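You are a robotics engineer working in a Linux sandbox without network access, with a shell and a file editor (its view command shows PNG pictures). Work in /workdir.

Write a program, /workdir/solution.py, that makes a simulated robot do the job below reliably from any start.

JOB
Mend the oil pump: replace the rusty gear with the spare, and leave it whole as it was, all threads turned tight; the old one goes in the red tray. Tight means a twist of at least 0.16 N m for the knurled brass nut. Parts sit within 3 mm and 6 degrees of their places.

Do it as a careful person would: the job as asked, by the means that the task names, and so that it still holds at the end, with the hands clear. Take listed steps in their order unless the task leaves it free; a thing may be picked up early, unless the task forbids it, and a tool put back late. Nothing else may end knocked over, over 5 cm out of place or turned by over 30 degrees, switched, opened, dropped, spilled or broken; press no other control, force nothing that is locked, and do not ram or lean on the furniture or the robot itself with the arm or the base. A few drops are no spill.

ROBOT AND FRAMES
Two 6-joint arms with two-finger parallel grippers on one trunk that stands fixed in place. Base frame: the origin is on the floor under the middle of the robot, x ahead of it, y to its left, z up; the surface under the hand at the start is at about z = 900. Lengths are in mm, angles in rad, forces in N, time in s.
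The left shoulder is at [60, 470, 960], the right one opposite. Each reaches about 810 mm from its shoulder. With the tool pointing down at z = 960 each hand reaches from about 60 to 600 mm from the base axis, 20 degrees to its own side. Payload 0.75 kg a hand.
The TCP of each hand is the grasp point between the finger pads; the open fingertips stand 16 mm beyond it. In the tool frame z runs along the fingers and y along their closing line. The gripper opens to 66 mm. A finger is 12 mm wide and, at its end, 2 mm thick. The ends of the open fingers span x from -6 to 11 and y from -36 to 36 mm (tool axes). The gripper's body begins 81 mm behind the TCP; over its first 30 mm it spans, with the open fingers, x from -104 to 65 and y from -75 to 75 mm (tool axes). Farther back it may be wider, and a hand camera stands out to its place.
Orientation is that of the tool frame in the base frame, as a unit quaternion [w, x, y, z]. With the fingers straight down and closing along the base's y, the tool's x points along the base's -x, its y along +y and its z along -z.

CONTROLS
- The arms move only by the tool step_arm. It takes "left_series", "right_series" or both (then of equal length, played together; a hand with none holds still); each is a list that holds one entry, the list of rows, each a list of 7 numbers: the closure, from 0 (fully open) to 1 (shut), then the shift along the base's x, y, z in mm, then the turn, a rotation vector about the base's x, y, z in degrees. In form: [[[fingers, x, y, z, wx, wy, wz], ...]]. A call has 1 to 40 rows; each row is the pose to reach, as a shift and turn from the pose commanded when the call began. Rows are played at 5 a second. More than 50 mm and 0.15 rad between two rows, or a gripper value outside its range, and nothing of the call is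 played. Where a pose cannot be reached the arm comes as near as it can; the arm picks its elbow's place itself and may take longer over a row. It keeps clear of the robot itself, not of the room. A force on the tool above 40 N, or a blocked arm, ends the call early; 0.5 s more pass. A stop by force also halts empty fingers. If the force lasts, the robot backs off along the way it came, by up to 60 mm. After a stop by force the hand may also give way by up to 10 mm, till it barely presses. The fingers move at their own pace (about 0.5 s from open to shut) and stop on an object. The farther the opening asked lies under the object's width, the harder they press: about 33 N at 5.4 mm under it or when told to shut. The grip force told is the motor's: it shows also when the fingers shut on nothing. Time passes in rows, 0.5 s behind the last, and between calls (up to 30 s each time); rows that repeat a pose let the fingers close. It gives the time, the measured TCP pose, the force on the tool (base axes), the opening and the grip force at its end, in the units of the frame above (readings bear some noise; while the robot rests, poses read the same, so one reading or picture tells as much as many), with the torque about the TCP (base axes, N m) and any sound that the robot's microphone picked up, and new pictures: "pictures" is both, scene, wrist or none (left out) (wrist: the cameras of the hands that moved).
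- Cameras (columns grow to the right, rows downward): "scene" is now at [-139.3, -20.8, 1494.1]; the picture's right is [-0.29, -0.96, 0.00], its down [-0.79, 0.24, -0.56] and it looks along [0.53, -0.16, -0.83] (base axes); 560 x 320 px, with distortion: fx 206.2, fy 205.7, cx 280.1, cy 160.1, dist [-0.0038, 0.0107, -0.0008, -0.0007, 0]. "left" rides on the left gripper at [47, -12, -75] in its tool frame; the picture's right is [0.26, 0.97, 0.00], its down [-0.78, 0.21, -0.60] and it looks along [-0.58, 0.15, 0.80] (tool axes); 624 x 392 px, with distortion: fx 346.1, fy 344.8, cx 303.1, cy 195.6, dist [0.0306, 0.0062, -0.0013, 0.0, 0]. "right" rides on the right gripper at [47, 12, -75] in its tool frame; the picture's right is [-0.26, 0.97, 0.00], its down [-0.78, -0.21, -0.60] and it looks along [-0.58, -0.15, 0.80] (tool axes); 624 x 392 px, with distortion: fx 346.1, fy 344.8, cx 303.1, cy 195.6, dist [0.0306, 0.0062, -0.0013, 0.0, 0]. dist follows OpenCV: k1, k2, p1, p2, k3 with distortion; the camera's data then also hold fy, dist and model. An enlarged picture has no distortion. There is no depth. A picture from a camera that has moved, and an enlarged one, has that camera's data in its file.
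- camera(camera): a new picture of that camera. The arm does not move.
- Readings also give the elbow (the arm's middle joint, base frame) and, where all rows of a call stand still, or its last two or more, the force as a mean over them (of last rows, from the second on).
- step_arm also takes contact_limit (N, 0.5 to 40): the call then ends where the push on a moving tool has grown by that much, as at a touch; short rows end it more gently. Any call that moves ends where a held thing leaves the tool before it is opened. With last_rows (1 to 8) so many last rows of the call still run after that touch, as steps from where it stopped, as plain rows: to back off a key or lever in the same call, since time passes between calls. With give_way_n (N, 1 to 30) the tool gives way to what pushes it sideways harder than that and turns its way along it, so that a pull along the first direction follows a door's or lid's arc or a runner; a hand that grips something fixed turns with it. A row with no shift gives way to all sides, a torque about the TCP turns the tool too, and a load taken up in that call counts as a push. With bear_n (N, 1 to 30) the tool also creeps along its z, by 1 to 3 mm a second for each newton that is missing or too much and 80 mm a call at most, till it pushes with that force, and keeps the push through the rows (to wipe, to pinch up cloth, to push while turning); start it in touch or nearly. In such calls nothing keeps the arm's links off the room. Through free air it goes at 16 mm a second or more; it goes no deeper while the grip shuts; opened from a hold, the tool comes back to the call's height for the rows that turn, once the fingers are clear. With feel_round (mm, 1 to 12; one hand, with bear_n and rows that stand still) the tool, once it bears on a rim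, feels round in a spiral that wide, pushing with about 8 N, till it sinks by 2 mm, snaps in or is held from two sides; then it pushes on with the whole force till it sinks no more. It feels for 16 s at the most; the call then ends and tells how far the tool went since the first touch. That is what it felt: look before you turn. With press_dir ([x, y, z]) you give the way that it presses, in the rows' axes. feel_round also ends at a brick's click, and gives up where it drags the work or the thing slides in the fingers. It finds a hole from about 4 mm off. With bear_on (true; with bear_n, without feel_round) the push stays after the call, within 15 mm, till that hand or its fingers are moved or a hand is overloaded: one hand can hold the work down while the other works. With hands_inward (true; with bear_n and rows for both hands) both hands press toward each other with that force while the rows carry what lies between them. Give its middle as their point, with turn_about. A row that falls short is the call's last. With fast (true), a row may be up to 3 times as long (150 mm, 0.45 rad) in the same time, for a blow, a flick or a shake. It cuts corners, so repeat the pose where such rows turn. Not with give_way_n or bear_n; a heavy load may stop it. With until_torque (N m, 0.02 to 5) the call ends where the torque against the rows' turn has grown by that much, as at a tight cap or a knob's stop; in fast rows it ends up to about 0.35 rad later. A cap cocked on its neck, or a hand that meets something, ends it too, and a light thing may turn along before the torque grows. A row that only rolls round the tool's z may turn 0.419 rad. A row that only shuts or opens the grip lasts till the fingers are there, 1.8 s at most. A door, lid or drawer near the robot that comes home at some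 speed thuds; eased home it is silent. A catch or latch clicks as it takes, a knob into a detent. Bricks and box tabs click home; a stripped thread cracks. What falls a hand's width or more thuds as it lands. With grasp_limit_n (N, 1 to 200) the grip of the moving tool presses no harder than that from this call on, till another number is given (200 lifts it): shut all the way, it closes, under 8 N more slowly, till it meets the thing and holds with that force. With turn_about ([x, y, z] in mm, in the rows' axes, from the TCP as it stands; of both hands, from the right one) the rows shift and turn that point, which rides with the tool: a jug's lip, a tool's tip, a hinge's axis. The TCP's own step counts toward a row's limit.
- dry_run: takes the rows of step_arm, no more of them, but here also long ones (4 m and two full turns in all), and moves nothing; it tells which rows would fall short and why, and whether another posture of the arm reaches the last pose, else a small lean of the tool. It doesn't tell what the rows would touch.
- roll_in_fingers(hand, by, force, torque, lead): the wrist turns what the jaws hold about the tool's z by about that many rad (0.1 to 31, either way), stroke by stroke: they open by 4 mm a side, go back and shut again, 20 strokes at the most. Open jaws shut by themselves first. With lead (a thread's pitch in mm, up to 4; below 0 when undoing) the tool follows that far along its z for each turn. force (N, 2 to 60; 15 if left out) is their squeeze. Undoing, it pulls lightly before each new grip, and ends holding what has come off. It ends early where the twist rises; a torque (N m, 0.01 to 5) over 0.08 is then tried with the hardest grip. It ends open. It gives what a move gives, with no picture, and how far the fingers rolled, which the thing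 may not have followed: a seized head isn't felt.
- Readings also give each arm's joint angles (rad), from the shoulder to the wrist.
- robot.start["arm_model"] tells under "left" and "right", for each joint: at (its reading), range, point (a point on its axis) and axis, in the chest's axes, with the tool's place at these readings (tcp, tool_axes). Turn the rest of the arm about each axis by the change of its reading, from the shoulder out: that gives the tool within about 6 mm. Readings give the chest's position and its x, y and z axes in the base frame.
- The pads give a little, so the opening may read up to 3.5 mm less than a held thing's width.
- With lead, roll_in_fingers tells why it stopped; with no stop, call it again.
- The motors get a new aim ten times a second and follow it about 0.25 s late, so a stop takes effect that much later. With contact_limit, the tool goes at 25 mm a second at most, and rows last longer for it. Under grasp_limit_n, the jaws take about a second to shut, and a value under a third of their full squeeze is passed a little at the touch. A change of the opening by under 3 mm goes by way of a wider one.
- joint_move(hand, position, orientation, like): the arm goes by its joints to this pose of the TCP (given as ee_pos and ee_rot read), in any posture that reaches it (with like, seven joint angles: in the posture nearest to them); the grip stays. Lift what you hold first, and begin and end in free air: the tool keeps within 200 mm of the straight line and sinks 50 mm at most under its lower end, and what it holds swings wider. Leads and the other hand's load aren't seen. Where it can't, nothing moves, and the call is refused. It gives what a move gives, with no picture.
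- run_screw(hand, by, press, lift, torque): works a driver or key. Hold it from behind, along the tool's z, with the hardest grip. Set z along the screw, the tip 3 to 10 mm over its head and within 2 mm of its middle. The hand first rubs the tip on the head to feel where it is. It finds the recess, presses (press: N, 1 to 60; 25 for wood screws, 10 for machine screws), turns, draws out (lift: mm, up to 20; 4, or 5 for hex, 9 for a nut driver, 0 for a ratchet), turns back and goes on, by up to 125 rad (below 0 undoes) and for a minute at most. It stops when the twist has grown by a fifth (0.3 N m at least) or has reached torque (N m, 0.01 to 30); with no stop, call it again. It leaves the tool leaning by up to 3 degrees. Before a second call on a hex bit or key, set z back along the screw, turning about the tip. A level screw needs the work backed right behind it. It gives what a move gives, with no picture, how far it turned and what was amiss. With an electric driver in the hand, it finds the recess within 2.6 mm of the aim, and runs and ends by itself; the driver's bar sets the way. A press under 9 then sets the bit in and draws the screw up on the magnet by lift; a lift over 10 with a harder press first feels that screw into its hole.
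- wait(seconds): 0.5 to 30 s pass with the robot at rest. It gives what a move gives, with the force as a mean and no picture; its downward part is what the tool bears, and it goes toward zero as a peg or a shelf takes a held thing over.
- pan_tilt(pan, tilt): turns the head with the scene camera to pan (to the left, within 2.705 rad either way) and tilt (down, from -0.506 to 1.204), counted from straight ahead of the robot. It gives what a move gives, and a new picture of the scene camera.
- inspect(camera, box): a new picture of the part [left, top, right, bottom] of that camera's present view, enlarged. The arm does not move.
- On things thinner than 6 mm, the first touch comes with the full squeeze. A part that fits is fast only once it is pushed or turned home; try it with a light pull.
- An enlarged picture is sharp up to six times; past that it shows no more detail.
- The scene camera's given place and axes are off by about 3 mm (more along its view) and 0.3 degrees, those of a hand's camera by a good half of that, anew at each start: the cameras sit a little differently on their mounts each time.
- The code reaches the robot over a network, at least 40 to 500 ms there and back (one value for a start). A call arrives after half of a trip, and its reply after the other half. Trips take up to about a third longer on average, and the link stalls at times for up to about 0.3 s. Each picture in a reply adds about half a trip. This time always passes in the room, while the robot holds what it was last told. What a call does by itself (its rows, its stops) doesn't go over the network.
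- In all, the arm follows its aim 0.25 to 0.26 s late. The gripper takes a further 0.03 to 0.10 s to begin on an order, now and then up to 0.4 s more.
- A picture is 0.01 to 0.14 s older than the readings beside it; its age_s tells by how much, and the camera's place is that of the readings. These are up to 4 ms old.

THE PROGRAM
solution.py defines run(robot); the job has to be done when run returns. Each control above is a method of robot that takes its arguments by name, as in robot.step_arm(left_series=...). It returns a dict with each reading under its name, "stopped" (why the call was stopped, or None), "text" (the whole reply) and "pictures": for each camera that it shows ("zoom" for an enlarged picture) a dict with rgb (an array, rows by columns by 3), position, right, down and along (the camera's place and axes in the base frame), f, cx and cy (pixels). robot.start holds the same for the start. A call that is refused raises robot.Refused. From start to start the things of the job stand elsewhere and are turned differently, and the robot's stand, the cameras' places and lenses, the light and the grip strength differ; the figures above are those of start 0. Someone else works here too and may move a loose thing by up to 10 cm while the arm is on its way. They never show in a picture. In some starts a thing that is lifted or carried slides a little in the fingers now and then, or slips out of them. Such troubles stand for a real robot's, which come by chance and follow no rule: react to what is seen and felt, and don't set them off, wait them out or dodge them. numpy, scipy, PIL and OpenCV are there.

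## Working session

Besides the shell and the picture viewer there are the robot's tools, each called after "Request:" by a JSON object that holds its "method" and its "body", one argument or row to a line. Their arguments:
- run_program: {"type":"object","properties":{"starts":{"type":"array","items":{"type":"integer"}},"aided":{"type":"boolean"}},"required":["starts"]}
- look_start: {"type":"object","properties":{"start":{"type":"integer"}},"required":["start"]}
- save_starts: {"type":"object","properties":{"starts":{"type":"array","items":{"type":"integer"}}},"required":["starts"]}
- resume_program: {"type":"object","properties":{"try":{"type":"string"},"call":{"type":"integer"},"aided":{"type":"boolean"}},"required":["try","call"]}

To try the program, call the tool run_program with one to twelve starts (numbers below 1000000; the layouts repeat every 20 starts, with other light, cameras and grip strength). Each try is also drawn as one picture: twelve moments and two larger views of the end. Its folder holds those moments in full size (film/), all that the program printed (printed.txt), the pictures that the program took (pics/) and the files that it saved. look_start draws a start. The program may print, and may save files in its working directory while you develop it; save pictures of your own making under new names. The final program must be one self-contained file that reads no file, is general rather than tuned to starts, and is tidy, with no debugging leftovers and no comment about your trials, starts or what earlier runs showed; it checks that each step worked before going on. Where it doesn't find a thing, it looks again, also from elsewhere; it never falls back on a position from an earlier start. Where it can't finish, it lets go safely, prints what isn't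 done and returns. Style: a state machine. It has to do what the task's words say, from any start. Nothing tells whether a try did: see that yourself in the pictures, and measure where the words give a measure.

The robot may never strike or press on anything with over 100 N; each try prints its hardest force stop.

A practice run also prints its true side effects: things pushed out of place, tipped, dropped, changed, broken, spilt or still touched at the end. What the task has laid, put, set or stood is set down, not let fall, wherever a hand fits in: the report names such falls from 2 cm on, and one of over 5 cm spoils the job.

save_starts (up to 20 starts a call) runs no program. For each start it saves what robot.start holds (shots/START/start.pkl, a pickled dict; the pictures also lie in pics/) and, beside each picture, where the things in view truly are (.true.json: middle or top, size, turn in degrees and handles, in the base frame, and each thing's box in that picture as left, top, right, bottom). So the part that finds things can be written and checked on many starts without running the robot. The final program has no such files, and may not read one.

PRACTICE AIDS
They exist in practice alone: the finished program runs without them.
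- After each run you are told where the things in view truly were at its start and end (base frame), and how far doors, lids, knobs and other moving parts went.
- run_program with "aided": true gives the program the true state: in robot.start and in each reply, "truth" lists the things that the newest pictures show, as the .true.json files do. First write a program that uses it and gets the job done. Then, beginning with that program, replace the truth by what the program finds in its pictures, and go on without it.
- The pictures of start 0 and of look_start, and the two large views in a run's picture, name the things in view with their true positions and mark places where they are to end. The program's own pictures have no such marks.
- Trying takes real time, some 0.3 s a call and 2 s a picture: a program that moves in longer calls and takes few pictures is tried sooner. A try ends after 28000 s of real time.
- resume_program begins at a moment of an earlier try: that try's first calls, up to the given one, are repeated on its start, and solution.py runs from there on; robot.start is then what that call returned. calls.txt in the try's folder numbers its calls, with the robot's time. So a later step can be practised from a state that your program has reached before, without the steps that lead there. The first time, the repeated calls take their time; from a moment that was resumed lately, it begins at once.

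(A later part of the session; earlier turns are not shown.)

```bash
cd /workdir && ls && wc -l src/* && cat src/h_job.py
```

```text
an1.py
an10.py
an2.py
an3.py
an4.py
an5.py
an6.py
an7.py
an8.py
an9.py
ba.py
build.py
crop.py
dev.py
ex
f1.py
f2.py
f3.py
f4.py
f5.py
g1.py
g2.py
g3.py
kin.py
leaf.pkl
lg.sh
logw.py
low.py
mock.py
mont.py
msum.py
pics
pm.py
res.py
rp.py
runs
shots
solution.py
src
src_old
src_v1
start0
sub.py
t1.py
t2.py
t3.py
t4.py
t5.py
t6.py
t7.py
t8.py
tab.py
truth.pkl
v
  132 src/a_geom.py
  334 src/b_vision.py
  165 src/c_parts.py
   51 src/d_kin.py
  208 src/e_arm.py
  181 src/f_bench.py
  512 src/g_hand.py
  352 src/h_job.py
 1935 total


# ---------------------------------------------------------------- the job

class State(Enum):
    SURVEY = auto()
    FIND = auto()
    UNDO_NUT = auto()
    LIFT_COVER = auto()
    SCRAP_GEAR = auto()
    FIT_GEAR = auto()
    FIT_COVER = auto()
    FIT_NUT = auto()
    TIGHTEN = auto()
    INSPECT = auto()
    FINISH = auto()


TRIES = 4                # setbacks in one step before that step is given up
EASY = 65                # a grasp of more effort is avoided by setting the thing down between
RESTS = (0,), (7, -7), (90, -90, 100, -100)      # tilts to set a thing down at: upright, nearly so, or else on its side


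def anywhere(thing):
    """The goals of a thing that is only to be lifted."""
    return lambda grip: thing.kind.alike(thing.T)


class Job:
    """The state machine. Each state is chosen from what is known of the things, so after a setback
    the work goes on from wherever they turn out to be."""

    def __init__(self, robot):
        self.robot, self.bench = robot, Bench(robot)
        self.hands = [Hand(robot, side, self.bench) for side in ("right", "left")]
        self.setbacks = Counter()
        self.surveyed = self.inspected = False
        self.phase = 0.0                # of the driving gear's teeth

    def run(self):
        while True:
            state, thing = self.next_step()
            log_state(self, state, thing)  #dev
            if state is State.FINISH:
                return self.finish()
            try:
                for hand in self.hands:
                    if hand.load not in (None, thing) and state is not State.FIND:
                        self.park(hand)
                getattr(self, state.name.lower())(thing)
            except (Setback, self.robot.Refused) as setback:
                print(f"{state.name}: {setback}")
                self.setbacks[state, thing] += 1
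                self.recover()

    def open_steps(self):
        """The steps that are still to do, in their order, each with whether the later ones must wait for it."""
        b = self.bench
        if not self.surveyed:
            yield State.SURVEY, None, True
        if b.spare.place is not Place.PUMP:
            for thing in (*b.nuts, b.cover):
                if thing.place is not Place.LOOSE or b.over_pump(thing.middle):
                    yield (State.LIFT_COVER, thing, True) if thing is b.cover else (State.UNDO_NUT, thing, thing.place is Place.PUMP)
        if b.rusty.place is not Place.TRAY:
            yield State.SCRAP_GEAR, b.rusty, b.rusty.place is Place.PUMP
        if b.spare.place is not Place.PUMP:
            yield State.FIT_GEAR, b.spare, True
        if b.cover.place is not Place.PUMP:
            yield State.FIT_COVER, b.cover, True
        yield from ((State.FIT_NUT, nut, False) for nut in b.nuts if nut.place is not Place.PUMP)
        yield from ((State.TIGHTEN, nut, False) for nut in b.nuts if nut.place is Place.PUMP and not nut.tight)
        if not self.inspected:
            yield State.INSPECT, None, False

    def next_step(self):
        for state, thing, binding in self.open_steps():
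            needed = [thing, self.bench.tray] if state is State.SCRAP_GEAR else [thing] if thing else []
            lost = [t for t in needed if t.place is Place.UNKNOWN]
            step = (State.FIND, lost[0]) if lost else (state, thing)
            if self.setbacks[step] < (2 if lost else TRIES) and self.setbacks[state, thing] < TRIES:
                return step
            if binding:
                break
        return State.FINISH, None

    # ------------------------------------------------------------ the states

    def survey(self, _):
        """Clears the head's view and finds the things of the job and those in its way."""
        b = self.bench
        self.find(b.pump)
        b.chart()
        for thing in (b.leaflet, b.tray, b.block, b.spare):
            b.scan(thing)
        self.worker(b.pump.T)
        self.surveyed = True

    def find(self, thing):
        """Looks for a thing with the head, turned this way and that, and then with the hands' cameras from above."""
        b = self.bench
        if thing.seat is not None and thing.T is not None and b.over_pump(thing.middle):
            hand = self.worker(b.pump.T)
            hand.overlook(b.seat(thing, 15)[:3, 3], 75)
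            try:
                return hand.gauge(thing)
            except Setback:
                pass
        for hand in self.hands:
            hand.retire()
        for pan, tilt in ((0, 0.85), (0.5, 0.9), (-0.5, 0.9)):
            b.face(pan, tilt)
            if b.scan(thing):
                return
        middle = thing.middle if thing.T is not None else np.array([420.0, 0, BENCH])
        for offset in ((0, 0), (0, 130), (0, -130), (110, 0), (-110, 0), (0, 260), (0, -260)):
            point = np.array([*(middle[:2] + offset), BENCH])
            hand = self.nearest(point)
            if flat(point - hand.chain.shoulder) < 700 and not hand.load:
                self.ready(hand).overlook(point, 150)
                view = hand.look()
                if b.search(view, thing, lambda _: view, (5, 3)):
                    return
        raise Setback(f"the {thing.name} is nowhere to be seen")

    def undo_nut(self, nut):
        if nut.place is Place.PUMP:
            hand, sweep = self.nut_hand(nut)
            hand.unscrew(nut, *sweep)
        self.put_aside(nut)

    def lift_cover(self, cover):
        self.put_aside(cover)

    def scrap_gear(self, gear):
        tray = self.bench.tray

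        def goals(grip):
            spots = apply(tray.T, [(x, y, 4) for x in (0, -14, 14) for y in (0, -6, 6)])
            return [T for spot in spots for T in gear.kind.alike(pose(spot))]

        hand = self.fetch(gear, goals)
        hand.overlook(tray.T[:3, 3], 130)
        hand.watch()
        hand.sight(tray, 25)
        hand.put(goals)
        if gear.place is not Place.TRAY:
            raise Setback("the rusty gear is not in the tray")

    def fit_gear(self, gear):
        b = self.bench
        if not self.holder(gear):
            self.phase = self.worker(b.seat(gear)).driver_phase() or self.phase

        def goals(grip):
            return gear.kind.alike(spun(b.seat(gear), TOOTH / 2 - self.phase)) if tilt_in(grip) < 42 * DEG else []

        hand = self.fetch(gear, goals)
        hand.insert(hand.goal_for(goals), FACE - GEAR_SEAT - TEETH_FOOT, 2.5 * DEG)

    def fit_cover(self, cover):
        seat = self.bench.seat(cover)
        self.fetch(cover, lambda grip: [seat]).insert(seat, SHAFT_TOP - FACE, 0.4 * DEG)

    def fit_nut(self, nut):
        hand, (grip, low, high) = self.nut_hand(nut)
        middle = hand.on_stud(nut, (low + high) / 2, THREAD)

        def goals(other):
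            off = angle_between(other.held[:3, 2], grip.held[:3, 2])
            return [middle] if off < (12 if self.holder(nut) else 1) * DEG else []

        self.fetch(nut, goals, [hand])
        hand.screw(nut, grip, low, high, low, hand.start_nut(low, high), SNUG)

    def tighten(self, nut):
        """With all nuts down, turns each tight, crosswise."""
        hand, sweep = self.nut_hand(nut)
        hand.screw(nut, *sweep, *hand.straddle(nut, *sweep), TIGHT)
        nut.tight = True

    def inspect(self, _):
        """A last look at the pump and into the tray."""
        b = self.bench
        hand = self.worker(b.pump.T)
        hand.overlook(apply(b.pump.T, Z * FACE), 85)
        hand.gauge(b.cover)
        if b.rusty.place is Place.TRAY:
            hand = self.ready(self.nearest(b.rusty.middle))
            hand.overlook(b.rusty.middle, 100)
            hand.sight(b.tray, 25)
            hand.sight(b.rusty, 20)
        self.inspected = b.rusty.place is Place.TRAY or self.setbacks[State.INSPECT, None] > 0
        if not self.inspected:
            raise Setback("the rusty gear is not in the tray")

    def finish(self):
        """Sets down what is still held, clears the hands and tells what is not done."""
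        for hand in self.hands:
            for _ in range(3):
                try:
                    if hand.load:
                        self.park(hand)
                    hand.retire()
                    break
                except (Setback, self.robot.Refused):
                    self.recover()
        left = [f"{state.name} {thing.name if thing else ''}".strip() for state, thing, _ in self.open_steps()] if self.surveyed else ["all"]
        print("Not done: " + ", ".join(left) if left else "The pump is mended and the rusty gear is in the red tray.")

    def recover(self):
        """After a setback: lets go of what is not a load, and lifts the hands that are down."""
        for hand in self.hands:
            try:
                if hand.load:
                    hand.fingers(0)
                    hand.feel()
            except (Setback, self.robot.Refused) as setback:
                print(setback)
            try:
                if not hand.load and hand.opening < hand.width + 1:
                    hand.fingers(hand.width + SPREAD)
                rise = BENCH + 125 - hand.target[2, 3]
                if rise > 0:
                    hand.follow(hand.line(shifted(hand.target, Z * min(rise, 50)), 6))
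            except (Setback, self.robot.Refused) as setback:
                print(setback)

    # ------------------------------------------------------------ who does what

    def holder(self, thing):
        return next((hand for hand in self.hands if hand.load is thing), None)

    def nearest(self, point):
        return min(self.hands, key=lambda hand: flat(point - hand.chain.shoulder))

    def ready(self, hand):
        """Takes the other hand out of the way."""
        for other in self.hands:
            if other is not hand:
                other.retire()
        return hand

    def acquaint(self, hand):
        """Lets a hand that has no bearings at the pump take them from a full view of it."""
        if not hand.acquainted and not hand.load:
            pump = self.bench.pump
            hand.overlook(apply(pump.T, Z * FACE), 85)
            if not hand.anchor(hand.look()):
                self.find(pump)
                hand.overlook(apply(pump.T, Z * FACE), 85)
                hand.view_pump()
        return hand

    def worker(self, T):
        return self.acquaint(self.ready(self.nearest(T[:3, 3])))

    def nut_hand(self, nut):
        seat = self.bench.seat(nut)[:3, 3]
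        for hand in sorted(self.hands, key=lambda hand: flat(seat - hand.chain.shoulder) - 60 * hand.acquainted):
            if hand.sweep(nut):
                sweep = self.acquaint(self.ready(hand)).sweep(nut)
                if sweep:
                    log(f"  {hand.side} sweep lean {sweep[0].lean} range {sweep[2] - sweep[1]:.2f}")  #dev
                    return hand, sweep
        raise Setback(f"no hand can turn the {nut.name}")

    def ablest(self, hands, thing, goals, most=math.inf):
        efforts = {hand: plan.effort for hand in hands if (plan := hand.plan(thing, thing.T, goals)) and plan.effort < most}
        return min(efforts, key=efforts.get, default=None)

    def fetch(self, thing, goals, hands=None):
        """Gets a thing into one of the hands, held so that it can go to one of its goals. Returns that hand."""
        hands = hands or self.hands
        for _ in range(6):
            holder = self.holder(thing)
            if holder in hands and holder.goal_for(goals) is not None:
                return self.ready(holder)
            hand = None if holder else self.ablest(hands, thing, goals, EASY)
            if hand or not self.relay(thing, goals, hands):
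                self.take(hand or self.ablest(hands, thing, goals), thing, goals)
        raise Setback(f"the {thing.name} cannot be brought into a fit grip")

    def take(self, hand, thing, goals):
        if not hand or hand.load:
            raise Setback(f"no hand can take the {thing.name} as it needs to be")
        self.ready(hand)
        if self.bench.over_pump(thing.middle):
            self.acquaint(hand)
        hand.pick(thing, goals)

    def relay(self, thing, goals, hands):
        """Sets a thing down where one of the hands can take it up better: upright if that can be, else on its side.
        Tells whether it has found such a place."""
        b, kind = self.bench, thing.kind
        holder = self.holder(thing)
        giver = holder or self.ablest(self.hands, thing, anywhere(thing))
        takers = (hand for grip in sorted(kind.grips, key=tilt_in) for hand in hands if hand.choose(thing, grip, goals(grip)) is not None)
        taker = next(takers, None)
        if not giver or not taker:
            return False

        def wish(points):
            farther = np.max([np.linalg.norm(points - hand.chain.shoulder, axis=1) for hand in (giver, taker)], 0)
            return 2 * farther.clip(430) + 0.1 * np.linalg.norm(points - thing.middle, axis=1)

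        for tilts in RESTS[:1 if kind is COVER else None]:
            for spot in itertools.islice(b.spots(thing, wish), 25):
                def rests(grip):
                    return b.rests(thing, spot, grip.held, tilts)

                given = holder.goal_for(rests) is not None if holder else giver.plan(thing, thing.T, rests)
                if given and (kind is COVER or self.eases(taker, thing, spot, goals)):
                    log(f"  relay {thing.name} {giver.side} -> {taker.side} at {spot} tilts {tilts}")  #dev
                    if not holder:
                        self.take(giver, thing, rests)
                    self.ready(giver).put(rests)
                    return True
        return False

    def eases(self, hand, thing, spot, goals):
        """Whether a hand would take a thing from a spot clearly more easily than it can now."""
        then = hand.plan(thing, thing.kind.resting(spot), goals)
        now = then and not self.holder(thing) and hand.plan(thing, thing.T, goals)
        return bool(then) and (not now or then.effort < now.effort - 15)

    def put_aside(self, thing):
        if not self.holder(thing):
            self.take(self.ablest(self.hands, thing, anywhere(thing)), thing, anywhere(thing))
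        self.park(self.holder(thing))

    def park(self, hand):
        """Sets a hand's load down on a free spot of the bench between the pump and that arm."""
        b, thing = self.bench, hand.load

        def wish(points):
            out = np.linalg.norm(points - hand.chain.shoulder, axis=1)
            return np.linalg.norm(points - b.pump.T[:3, 3], axis=1) + 2 * np.abs(out - out.clip(280, 440))

        for tilts in RESTS[:1 if thing.kind is COVER else None]:
            for spot in itertools.islice(b.spots(thing, wish), 200):
                def rests(grip):
                    return b.rests(thing, spot, grip.held, tilts)

                if hand.choose(thing, hand.grip, rests(hand.grip)) is not None:
                    log(f"  park {thing.name} at {spot} tilts {tilts}")  #dev
                    return self.ready(hand).put(rests)
        raise Setback(f"there is no room to set the {thing.name} down")


def run(robot):
    Job(robot).run()
```

```bash
cd /workdir && cat src/g_hand.py
```

```text
# ---------------------------------------------------------------- a hand at work

STANDOFF = 45.0          # a hand looks at a thing from so far behind its grasp
SPREAD = 15.0            # the fingers open so much wider than the thing
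CLUTCH = 32.0            # at this squeeze the pads slip on a nut before its thread suffers
SNUG = 0.11              # N m on a nut that has met its seat,
TIGHT = 0.16 + 0.06      # and on a tight one, with an allowance for the wrist's own friction
GUESS = 4.5              # how far a nut's rise may be misjudged in a picture

Plan = namedtuple("Plan", "effort grip source")


class Hand(Arm):
    """An arm that knows the bench. Goals are given as a function from a grip to the poses that the thing may end in."""

    def __init__(self, robot, side, bench):
        super().__init__(robot, side)
        self.bench = bench
        self.home = pose([260, self.chain.shoulder[1], 1140], attitude(0))
        self.load = self.grip = None
        self.acquainted = False         # whether its readings have been tied to the pump

    # ------------------------------------------------------------ planning

    def clearance(self, bulk, solids):
        return min([*(piece.corners[:, 2].min() - BENCH for piece in bulk), *(piece.gap(solid) for piece in bulk for solid in solids)])

    def ranked(self, grip, poses):
        """Those poses of a held thing that are roughly in reach, with the effort of each, the easiest first."""
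        options, back = [], inv(grip.held)
        for T in poses:
            G = T @ back
            slant, stretch = angle_between(G[:3, 2], -Z) / DEG, self.stretch(G)
            if slant < 56 and stretch <= REACH + SLACK:
                options.append((slant + 5 * abs(self.roll(G)) + 0.2 * max(0, stretch - 560), T))
        return sorted(options, key=lambda option: option[0])

    def fits(self, thing, grip, T, solids, slack=0.0):
        """Whether the hand can come to a thing at T, or leave it there, and draw it straight up."""
        G = T @ inv(grip.held)
        return (self.reaches(shifted(G, Z * thing.kind.draw), slack) and self.reaches(G, slack) and
                all(self.clearance(gripper_bulk(backed(G, mm), grip.width + SPREAD), solids) > 2.5 - slack / 2 for mm in (0, 22, STANDOFF)))

    def choose(self, thing, grip, poses, slack=0.0):
        solids = self.bench.solids(thing)
        return next((T for _, T in self.ranked(grip, poses) if self.fits(thing, grip, T, solids, slack)), None)

    def plan(self, thing, T, goals, slack=0.0):
        """The easiest way to take a thing at T so that it can go on to one of its goals, if there is any."""
        sources, options = thing.kind.alike(T), []
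        for grip in thing.kind.grips:
            here = self.ranked(grip, sources)
            there = here and self.ranked(grip, goals(grip))
            if there:
                options.append((here[0][0] + there[0][0] + 0.2 * abs(grip.lean), grip))
        for effort, grip in sorted(options, key=lambda option: option[0]):
            source = self.choose(thing, grip, sources, slack)
            if source is not None and self.choose(thing, grip, goals(grip), slack) is not None:
                return Plan(effort, grip, source)
        return None

    def goal_for(self, goals):
        """Where the load, as it now sits in the fingers, is best taken; None if the hand cannot."""
        poses = goals(self.grip)
        T = self.choose(self.load, self.grip, poses)
        return self.choose(self.load, self.grip, poses, SLACK) if T is None else T

    # ------------------------------------------------------------ moving

    def bulk(self, T):
        return gripper_bulk(T, self.width) + (placed(self.load.kind.bulk, T @ self.grip.held) if self.load else [])

    def crossing(self, T, height, bow):
        """Level poses from above the present one to above T; bow bends them toward the robot."""
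        ends = self.target, T
        points, rolls = [E[:3, 3] for E in ends], [self.roll(E) for E in ends]
        slants = [turn_vector(slant_of(E)) for E in ends]
        steps = max(flat(points[1] - points[0]) / 30, abs(rolls[1] - rolls[0]) / 0.14, math.dist(*slants) / 0.1)
        poses = []
        for s in np.linspace(0, 1, int(steps) + 2):
            p, roll, slant = ((1 - s) * a + s * b for a, b in (points, rolls, slants))
            at = pose([p[0] - bow * math.sin(math.pi * s), p[1], max(p[2], height)])
            poses.append(pose(at[:3, 3], turn(slant) @ attitude(self.radial(at) + roll)))
        return poses

    def travel(self, T):
        """Up, across and down to T, no higher than it takes to keep clear of all that is known."""
        self.get_in_step()
        self.bias = np.zeros(6)
        self.doubt = self.doubt + WANDER
        solids = self.bench.solids()
        hang = max(E[2, 3] - min(piece.corners[:, 2].min() for piece in self.bulk(E)) for E in (self.target, T))
        routes = []
        for over, bow in itertools.product((50, 80, 110, 150), (0, 50)):
            poses = self.crossing(T, BENCH + over + hang, bow)
            routes.append((min(self.clearance(self.bulk(self.leant_into_reach(P)), solids) for P in poses), poses))
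            if routes[-1][0] > 15:
                break
        room, poses = max(routes, key=lambda route: route[0])
        log(f"    {self.side} travel to {T[:3, 3].round()} room {room:.0f} of {len(routes)}")  #dev
        self.follow(self.line(poses[0], 20) + poses[1:] + self.line(T, 20, poses[-1]))

    def follow(self, poses):
        self.play(self.commands([self.leant_into_reach(P) for P in poses]))

    def overlook(self, point, height):
        """Goes to where the camera has a point in the middle of its picture, from so far above."""
        out = level(self.radial(pose(point)))
        self.travel(self.leant_into_reach(pose(point + Z * height - out * 0.45 * height, attitude(heading(out)))))

    def retire(self):
        if math.dist(self.target[:3, 3], self.home[:3, 3]) > 30:
            self.travel(self.home)

    # ------------------------------------------------------------ looking

    def load_solids(self):
        return placed(self.load.kind.bulk, self.pose @ self.grip.held) if self.load else []

    def anchor(self, view, but=None):
        """Ties the arm's readings to the pump as a view shows it. Tells whether it does."""
        pump = self.bench.pump
        shape, things = self.bench.pump_edges(but)
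        others = self.bench.solids(*things) + self.load_solids()
        prior = spread(3, 1, self.pose[:3, 3] - pump.T[:3, 3])
        fit = best_of([refine(view, shape, pump.T, prior, others, (7, 4, 3, 2)), locate(view, shape, [pump.T], 12, prior, others)])
        if not self.acquainted or fit.share < 0.5:
            fit = best_of([fit, locate(view, shape, [spun(pump.T, a * DEG) for a in (-4, 0, 4)], 50, prior / 16, others, 6)])
        seen, before = pump.T @ inv(fit.T) @ self.pose, self.pose  #dev
        show(view, shape, fit.T, others, "anchor")  #dev
        if not fit.holds(70, 0.42):
            log(f"    anchor {fit.support:.0f} {fit.share:.2f} FAILS")  #dev
            return False
        self.learn(view, fit, pump.T, variances(0.2, 0.1))
        log(f"    anchor {fit.support:.0f} {fit.share:.2f} saw", difference(seen, before) * UNITS, "took", difference(self.pose, before) * UNITS)  #dev
        self.acquainted = True
        return True

    def view_pump(self, but=None):
        view = self.look()
        if not self.anchor(view, but):
            self.acquainted = False
            raise Setback("the pump does not show where it was")
        return view

    def gauge(self, thing):
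        """Measures how a thing sits on the pump, and notes its place from that. A nut keeps the rise
        that its turns were counted to, if the picture agrees."""
        view, bench, kind = self.view_pump(thing), self.bench, thing.kind
        others, prior = bench.solids(thing), spread((0.6, 0.6, 3), (1, 1, 8))
        fit = best_of(refine(view, kind.shape, spun(bench.seat(thing, rise), spin), prior, others)
                      for rise in np.arange(0, 20, 3.0) for spin in kind.spins[kind.spins < TOOTH])
        log(f"    gauge {thing.name} {fit.support:.0f} {fit.share:.2f}", difference(fit.T, bench.seat(thing)) * UNITS)  #dev
        show(view, kind.shape, fit.T, others, "gauge")  #dev
        if not fit.holds(25, 0.4):
            thing.place = Place.UNKNOWN
            raise Setback(f"the {thing.name} does not show on the pump")
        if not (kind is NUT and thing.place is Place.PUMP and math.dist(fit.T[:3, 3], thing.T[:3, 3]) < GUESS):
            thing.counted = False
            bench.found(thing, fit.T)
        if kind is COVER and thing.place is Place.PUMP:
            bench.found(thing, refine(view, kind.shape, thing.T, spread((1, 1, 0.01), (0.01, 0.01, 1)), others).T)
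            log("      cover at", difference(thing.T, bench.seat(thing)) * UNITS)  #dev

    def sight(self, thing, mm):
        """Finds a loose thing anew, within so many mm of where it was or else anywhere in view.
        One that stands upright also tells the hand its height and tilt."""
        bench, kind, view = self.bench, thing.kind, self.look()
        if bench.over_pump(thing.middle):
            self.anchor(view)
        pixels = mm * view.f[0] / math.dist(view.T[:3, 3], thing.middle)
        guesses = [spun(thing.T, spin) for spin in kind.spins[kind.spins < TOOTH]]
        tilt = 8 if tilt_of(thing.T) > 5 * DEG else 2.5
        others = bench.solids(thing) + self.load_solids()
        fit = locate(view, kind.shape, guesses, pixels, spread((10, 10, 4), (tilt, tilt, 10)), others)
        log(f"    sight {thing.name} {fit.support:.0f} {fit.share:.2f}", difference(fit.T, thing.T) * UNITS)  #dev
        show(view, kind.shape, fit.T, (), "sight")  #dev
        if fit.share < 0.5 and kind.grips:
            fit = best_of([fit, bench.identify(view, thing, thing.middle, 20, (4, 2.5))])
        if not fit.holds(40, 0.42):
            if self.load or not bench.search(view, thing, lambda point: view, (4, 2.5), 3):
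                thing.place = Place.UNKNOWN
                raise Setback(f"the {thing.name} is not where it was")
            return
        T, in_hand = fit.T, inv(self.pose) @ fit.T
        floor = bench.floor_under(T[:3, 3], bench.solids(thing)) if kind.grips else BENCH
        if tilt_of(T) < 9 * DEG and abs(T[2, 3] - floor) < 12:
            before = self.pose  #dev
            self.learn(view, fit, upright(T, floor), variances((200, 200, 0.5), (0.3, 0.3, 90)))
            T = refine(view, kind.shape, upright(self.pose @ in_hand, floor), spread((10, 10, 0.4), (0.3, 0.3, 10)), others).T
            log("      took", difference(self.pose, before) * UNITS, "thing", difference(T, thing.T) * UNITS)  #dev
        bench.found(thing, T)

    def review(self, thing, mm):
        if thing.place is not Place.PUMP:
            self.sight(thing, mm)
        elif thing.kind is COVER:
            self.view_pump()
        else:
            self.gauge(thing)

    def watch(self, fresh=False):
        """Sees how the load sits in the fingers, which changes when it is freshly taken or slides. Returns the view."""
        self.feel()
        view, kind = self.look(), self.load.kind
        T, pinch = self.pose @ self.grip.held, apply(self.pose, (2, 0, 8))
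        axes = np.kron(np.eye(2), self.pose[:3, :3])
        prior = axes @ spread(1, (1, 1.5, 3), np.array([2, 0, 8]) - self.grip.held[:3, 3]) @ axes.T
        fit = refine(view, kind.shape, T, prior * (1 if fresh else 16), reaches=(9, 6, 4, 2.5) if fresh else (4, 2.5))
        kept = fit  #dev
        slid = refine(view, kind.shape, T, prior / 9, reaches=(9, 6, 4, 2.5))
        if slid.share < 0.7:
            guesses = [turned_about(spun(T, spin), pinch, turn(self.pose[:3, 1] * swing * DEG))
                       for swing in (-24, -12, 0, 12, 24) for spin in kind.spins[kind.spins < TOOTH]]
            slid = best_of([slid, locate(view, kind.shape, guesses, 30, prior / 16)])
        if slid.merit > 1.25 * fit.merit:
            fit = slid
        log(f"    watch {self.load.name} {kept.support:.0f} {kept.share:.2f} slid {slid.support:.0f} {slid.share:.2f}", difference(inv(self.pose) @ fit.T, self.grip.held) * UNITS)  #dev
        show(view, kind.shape, fit.T, (), "watch")  #dev
        if fit.holds(20, 0.35):
            self.grip = self.grip._replace(held=inv(self.pose) @ fit.T)
        return view

    # ------------------------------------------------------------ taking and leaving

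    def pinches(self, grip):
        return -5 < self.width - grip.width < 2

    def feel(self):
        """Makes sure that the load is still between the fingers."""
        self.load.T = self.pose @ self.grip.held
        if self.width < self.grip.width - 6:
            thing, self.load = self.load, None
            thing.place = Place.UNKNOWN
            raise Setback(f"the {thing.name} slipped out of the fingers")

    def pinch(self, thing, grip, squeeze=200):
        self.fingers(0, squeeze)
        if not self.pinches(grip):
            width = self.width
            self.fingers(grip.width + SPREAD)
            raise Setback(f"the fingers shut to {width:.0f} mm on the {thing.name}")

    def take_on(self, thing, grip):
        self.load, self.grip = thing, grip
        thing.place, thing.tight = Place.HAND, False

    def back_off(self):
        self.follow(self.line(backed(self.target, STANDOFF), 10))

    def let_go(self):
        self.relax()
        thing, self.load = self.load, None
        T = self.pose @ self.grip.held
        self.bench.found(thing, turned_about(T, T[:3, 3], turn_onto(T[:3, 2], Z)) if tilt_of(T) < 12 * DEG else T)
        self.fingers(self.grip.width + SPREAD)
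        self.back_off()

    def pick(self, thing, goals):
        """Takes a thing so that it can go on to one of its goals, and draws it up."""
        for visit in range(5):
            plan = self.plan(thing, thing.T, goals) or self.plan(thing, thing.T, goals, SLACK)
            if not plan:
                raise Setback(f"the {self.side} hand finds no grasp on the {thing.name}")
            stand = self.leant_into_reach(backed(plan.source @ inv(plan.grip.held), STANDOFF))
            off = difference(stand, self.target)
            if visit and np.linalg.norm(off[:3]) < 20 and np.linalg.norm(off[3:]) < 0.6:
                break
            self.fingers(plan.grip.width + SPREAD)
            self.travel(stand)
            self.review(thing, 20)
        else:
            raise Setback(f"the {thing.name} does not stay in one place")
        grip, thing.T = plan.grip, plan.source
        log(f"  {self.side} picks {thing.name} lean {grip.lean} roll {self.roll(stand):.2f} effort {plan.effort:.0f}")  #dev
        self.fingers(grip.width + SPREAD)
        G = thing.T @ inv(grip.held)
        self.follow(self.line(stand, 10) + self.line(backed(G, 18), 10, stand))
        self.review(thing, 6)
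        source = min(thing.kind.alike(thing.T), key=lambda T: np.linalg.norm(difference(T, plan.source)[3:]))
        off = difference(source, plan.source)
        if np.linalg.norm(off[:3]) > 10 or np.linalg.norm(off[3:]) > 20 * DEG:
            raise Setback(f"the {thing.name} has moved")
        self.settle(source @ inv(grip.held), 1.2, 1.5)
        self.pinch(thing, grip)
        self.take_on(thing, grip._replace(held=inv(self.pose) @ source))
        self.watch(fresh=True)
        self.lift()

    def lift(self):
        self.follow(self.line(shifted(self.target, Z * (self.load.kind.draw + 3)), 5))
        self.feel()

    def put(self, goals):
        """Sets the load down in one of its goals, lets go, and sees how it has come to rest."""
        thing = self.load
        for step in (self.travel, lambda T: self.move(T, 10)):
            goal = self.goal_for(goals)
            if goal is None:
                raise Setback(f"the {self.side} hand cannot set the {thing.name} down there")
            step(shifted(goal @ inv(self.grip.held), Z * (thing.kind.draw + 8)))
            self.watch()
        self.move(shifted(goal @ inv(self.grip.held), Z * 12), 6)
        if not self.probe(-32) or self.height(goal) > 10:
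            raise Setback(f"the {thing.name} met nothing to rest on where it should")
        self.feel()
        self.let_go()
        self.sight(thing, 10)

    # ------------------------------------------------------------ fitting

    def height(self, goal):
        return (self.pose @ self.grip.held)[2, 3] - goal[2, 3]

    def line_up(self, goal, rise):
        """Holds the load so far over its goal on the pump, with both seen in the same pictures."""
        self.travel(shifted(goal @ inv(self.grip.held), Z * (rise + 8)))
        for _ in range(3):
            view = self.watch()
            if self.load.kind is not COVER and not self.anchor(view):
                raise Setback("the pump does not show past the load")
            G, foot = shifted(goal, Z * rise) @ inv(self.grip.held), self.grip.held[:3, 3]
            log("    line_up", difference(G @ self.grip.held, self.pose @ self.grip.held) * UNITS)  #dev
            if flat(self.error(G, foot)) < 0.7 and abs(self.error(G, foot)[2]) < 2.5:
                return
            self.settle(G, 0.6, 2.0, foot)

    def depth(self, goal):
        """How far under its goal the load is now being pressed."""
        return goal[2, 3] - (self.target @ self.grip.held)[2, 3]

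    def wriggle(self, goal, twist, rounds):
        """Keeps bearing on the load and stirs it in widening circles. Tells whether it has sunk in."""
        start, pressed = self.height(goal), shifted(goal, -Z * self.depth(goal))
        for k in range(rounds):
            turns = k + np.arange(1, 11) / 10
            stirred = [spun(shifted(pressed, (0.8 + 0.8 * s) * level(2 * math.pi * s)), twist * s * math.sin(4.2 * math.pi * s)) for s in turns]
            self.play(self.commands([T @ inv(self.grip.held) for T in stirred]))
            log("      wriggle", k, (self.pose @ self.grip.held)[:3, 3] - goal[:3, 3], self.force)  #dev
            if self.height(goal) < start - 1.8:
                self.relax()
                return True
        return False

    def insert(self, goal, entry, twist):
        """Lowers the load into its seat on the pump, and lets go once it is home."""
        thing = self.load
        self.line_up(goal, entry + 4)
        for _ in range(8):
            self.probe(min(self.depth(goal) - 12, -1))
            self.feel()
            log(f"    insert rests at {self.height(goal):.1f}")  #dev
            if self.height(goal) < 3.5:
                self.let_go()
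                if thing.kind is COVER:
                    self.overlook(goal[:3, 3], 85)
                self.gauge(thing)
                if thing.place is not Place.PUMP:
                    raise Setback(f"the {thing.name} does not sit home")
                return
            if not self.wriggle(goal, twist, 6):
                break
        raise Setback(f"the {thing.name} catches {self.height(goal):.0f} mm over its seat")

    def driver_phase(self):
        """How the driving gear's teeth stand in the open pump, or None if they do not show."""
        pump = self.bench.pump
        self.overlook(apply(pump.T, Z * FACE), 75)
        view, axis = self.view_pump(), pump.T @ pose([*DRIVER, GEAR_SEAT])
        others = self.bench.solids() + self.load_solids()
        fit = best_of(refine(view, DRIVER_TEETH, spun(axis, spin), spread(0.4, (0.3, 0.3, 8)), others, (4, 3, 2)) for spin in np.arange(6) * TOOTH / 6)
        log(f"    driver {fit.support:.0f} {fit.share:.2f}", difference(fit.T, axis) * UNITS)  #dev
        show(view, DRIVER_TEETH, fit.T, others, "driver")  #dev
        return difference(fit.T, axis)[5] if fit.holds(25, 0.35) else None

    # ------------------------------------------------------------ nuts

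    def sweep(self, nut):
        """The grip that turns a nut farthest in one stroke, with the lowest and highest spin of that stroke."""
        seat, solids = self.bench.seat(nut), self.bench.solids(nut)
        spins = self.radial(seat) - heading(seat[:3, 0]) + np.linspace(-2.85, 2.85, 31)
        best = None
        for grip in (grip for grip in NUT.grips if 0 <= grip.lean <= 42):
            fitting = itertools.groupby(spins, lambda spin: self.fits(nut, grip, spun(seat, spin), solids))
            run = max((list(group) for fits, group in fitting if fits), key=len, default=[])
            merit = len(run) - grip.lean / 4
            if len(run) > 3 and (best is None or merit > best[0]):
                best = merit, grip, run[0], run[-1]
            if len(run) > 16:
                break
        return best and best[1:]

    def viewing_spin(self, nut, low, high):
        """The spin between low and high at which the camera looks most nearly across the pump."""
        middle = (low + high) / 2
        return float(np.clip(middle + wrap(heading(-nut.seat[:3, 3]) - middle), low, high))

    def on_stud(self, nut, spin, rise):
        return spun(self.bench.seat(nut, float(np.clip(rise, 0, THREAD))), spin)

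    def stroke(self, nut, grip, first, last, rise, lead=PITCH, press=0.0):
        """Goes round a stud from one spin to another, following the thread. Returns the nut's new rise."""
        spins = np.linspace(first, last, int(abs(last - first) / (0.2 if grip.lean else 0.39)) + 2)[1:]
        rises = rise + (spins - first) * lead / (2 * math.pi)
        self.play(self.commands([shifted(self.on_stud(nut, *at), -Z * press) @ inv(grip.held) for at in zip(spins, rises)]), fast=True)
        return rises[-1]

    def regrip(self, nut, grip, first, last, rise, squeeze):
        """Opens, goes round to the start of the next stroke, and shuts on the nut again."""
        self.fingers(grip.width + SPREAD - 3)
        self.stroke(nut, grip, first, last, rise, lead=0)
        G = self.on_stud(nut, last, rise) @ inv(grip.held)
        log("      regrip", self.error(G), f"rise {rise:.1f}")  #dev
        if flat(self.error(G)) > 2 or abs(self.error(G)[2]) > 2.5:
            self.settle(G, 1.5, 2)
        self.pinch(nut, grip, squeeze)

    def straddle(self, nut, grip, low, high):
        """Puts the open fingers round a nut on its stud. Returns their spin and the nut's rise."""
        spin = self.viewing_spin(nut, low, high)
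        self.fingers(grip.width + SPREAD - 3)
        self.travel(self.leant_into_reach(backed(self.on_stud(nut, spin, self.bench.rise(nut)) @ inv(grip.held), STANDOFF)))
        self.gauge(nut)
        if nut.place is not Place.PUMP:
            raise Setback(f"the {nut.name} is not on its stud")
        rise = float(np.clip(self.bench.rise(nut), 0, THREAD))
        G = self.on_stud(nut, spin, rise) @ inv(grip.held)
        self.follow(self.line(backed(G, 14), 10))
        self.view_pump()
        self.settle(G, 1.5, 2)
        return spin, rise

    def comes_along(self):
        """Pulls lightly on a pinched nut. Tells whether it came along; if not, stops pulling."""
        self.relax()
        held = self.probe(12, 9)
        if held:
            self.relax()
        return not held

    def unscrew(self, nut, grip, low, high):
        """Turns a nut off its stud and draws it up."""
        spin, rise = self.straddle(nut, grip, low, high)
        nut.tight = False
        while rise < THREAD + 3:
            self.regrip(nut, grip, spin, low, rise, 200)
            spin, rise = high, self.stroke(nut, grip, low, high, rise, press=1.0)
            nut.T = self.on_stud(nut, spin, rise)
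            log("      undo", self.error(nut.T @ inv(grip.held)), self.force, self.torque, self.width)  #dev
            if rise > THREAD + 0.4 and self.comes_along():
                self.take_on(nut, grip)
                self.lift()
                return
        raise Setback(f"the {nut.name} does not come off")

    def start_nut(self, low, high):
        """Puts the held nut on its stud and gives it its first stroke, till the thread holds it. Returns its rise."""
        nut = self.load
        spin = self.viewing_spin(nut, min(low + 2.5, high), high)
        goal = self.on_stud(nut, spin, THREAD)
        self.line_up(goal, 7)
        self.probe(-18)
        log(f"    nut rests at {self.height(goal):.1f}")  #dev
        if self.height(goal) > 0.5 and self.wriggle(goal, 0, 4):
            self.probe(-12)
        self.feel()
        rise = self.stroke(nut, self.grip, spin, low, THREAD, press=self.depth(goal))
        log("      first", self.error(self.on_stud(nut, low, rise) @ inv(self.grip.held)), self.force, self.torque, self.width)  #dev
        if self.comes_along():
            raise Setback(f"the {nut.name} has not taken the thread")
        self.load = None
        nut.T, nut.place, nut.counted = self.on_stud(nut, low, rise), Place.PUMP, True
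        return rise

    def twist(self):
        return -self.torque @ self.read[:3, 2]

    def run_down(self, nut, grip, low, high, spin, rise, enough):
        """Turns a nut on till its twist is enough: in long strokes while it cannot meet its seat, then in short
        steps. Where the nut rolls toward the pads' edge, they take it anew. Returns the last spin."""
        doubt = 1.2 if nut.counted else GUESS
        while rise > -doubt - 1.5:
            self.regrip(nut, grip, spin, high, rise, CLUTCH)
            spin, rolled = high, 0.0
            while spin > low and rolled < 4:
                step = 0.15 if self.twist() > 0.06 else max(0.35, (rise - doubt) / PITCH * 2 * math.pi)
                last = max(low, spin - step)
                spin, rise = last, self.stroke(nut, grip, spin, last, rise, press=1.0 + 1.5 * (rise > THREAD - 1))
                nut.T = self.on_stud(nut, spin, rise)
                rolled = abs(self.error(nut.T @ inv(grip.held)) @ self.pose[:3, 0])
                log(f"      screw rise {rise:.2f} twist {self.twist():.2f} rolled {rolled:.1f}", self.error(nut.T @ inv(grip.held)), self.force, self.width)  #dev
                if self.twist() > enough:
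                    return spin
        raise Setback(f"the {nut.name} does not get tight")

    def screw(self, nut, grip, low, high, spin, rise, enough):
        """From fingers that are round a nut at that spin, runs it down and sees that it is home.
        One that binds on the way is taken off again."""
        spin = self.run_down(nut, grip, low, high, spin, rise, enough)
        self.fingers(grip.width + SPREAD - 3)
        self.stroke(nut, grip, spin, self.viewing_spin(nut, low, high), self.bench.rise(nut), lead=0)
        self.back_off()
        if self.bench.rise(nut) < (1.2 if nut.counted else GUESS):
            nut.T, nut.counted = self.bench.seat(nut), True
        self.gauge(nut)
        if nut.place is not Place.PUMP:
            raise Setback(f"the {nut.name} is not on its stud")
        if enough == TIGHT and self.bench.rise(nut) > GUESS:
            self.unscrew(nut, grip, low, high)
            raise Setback(f"the {nut.name} binds before it is home")
```

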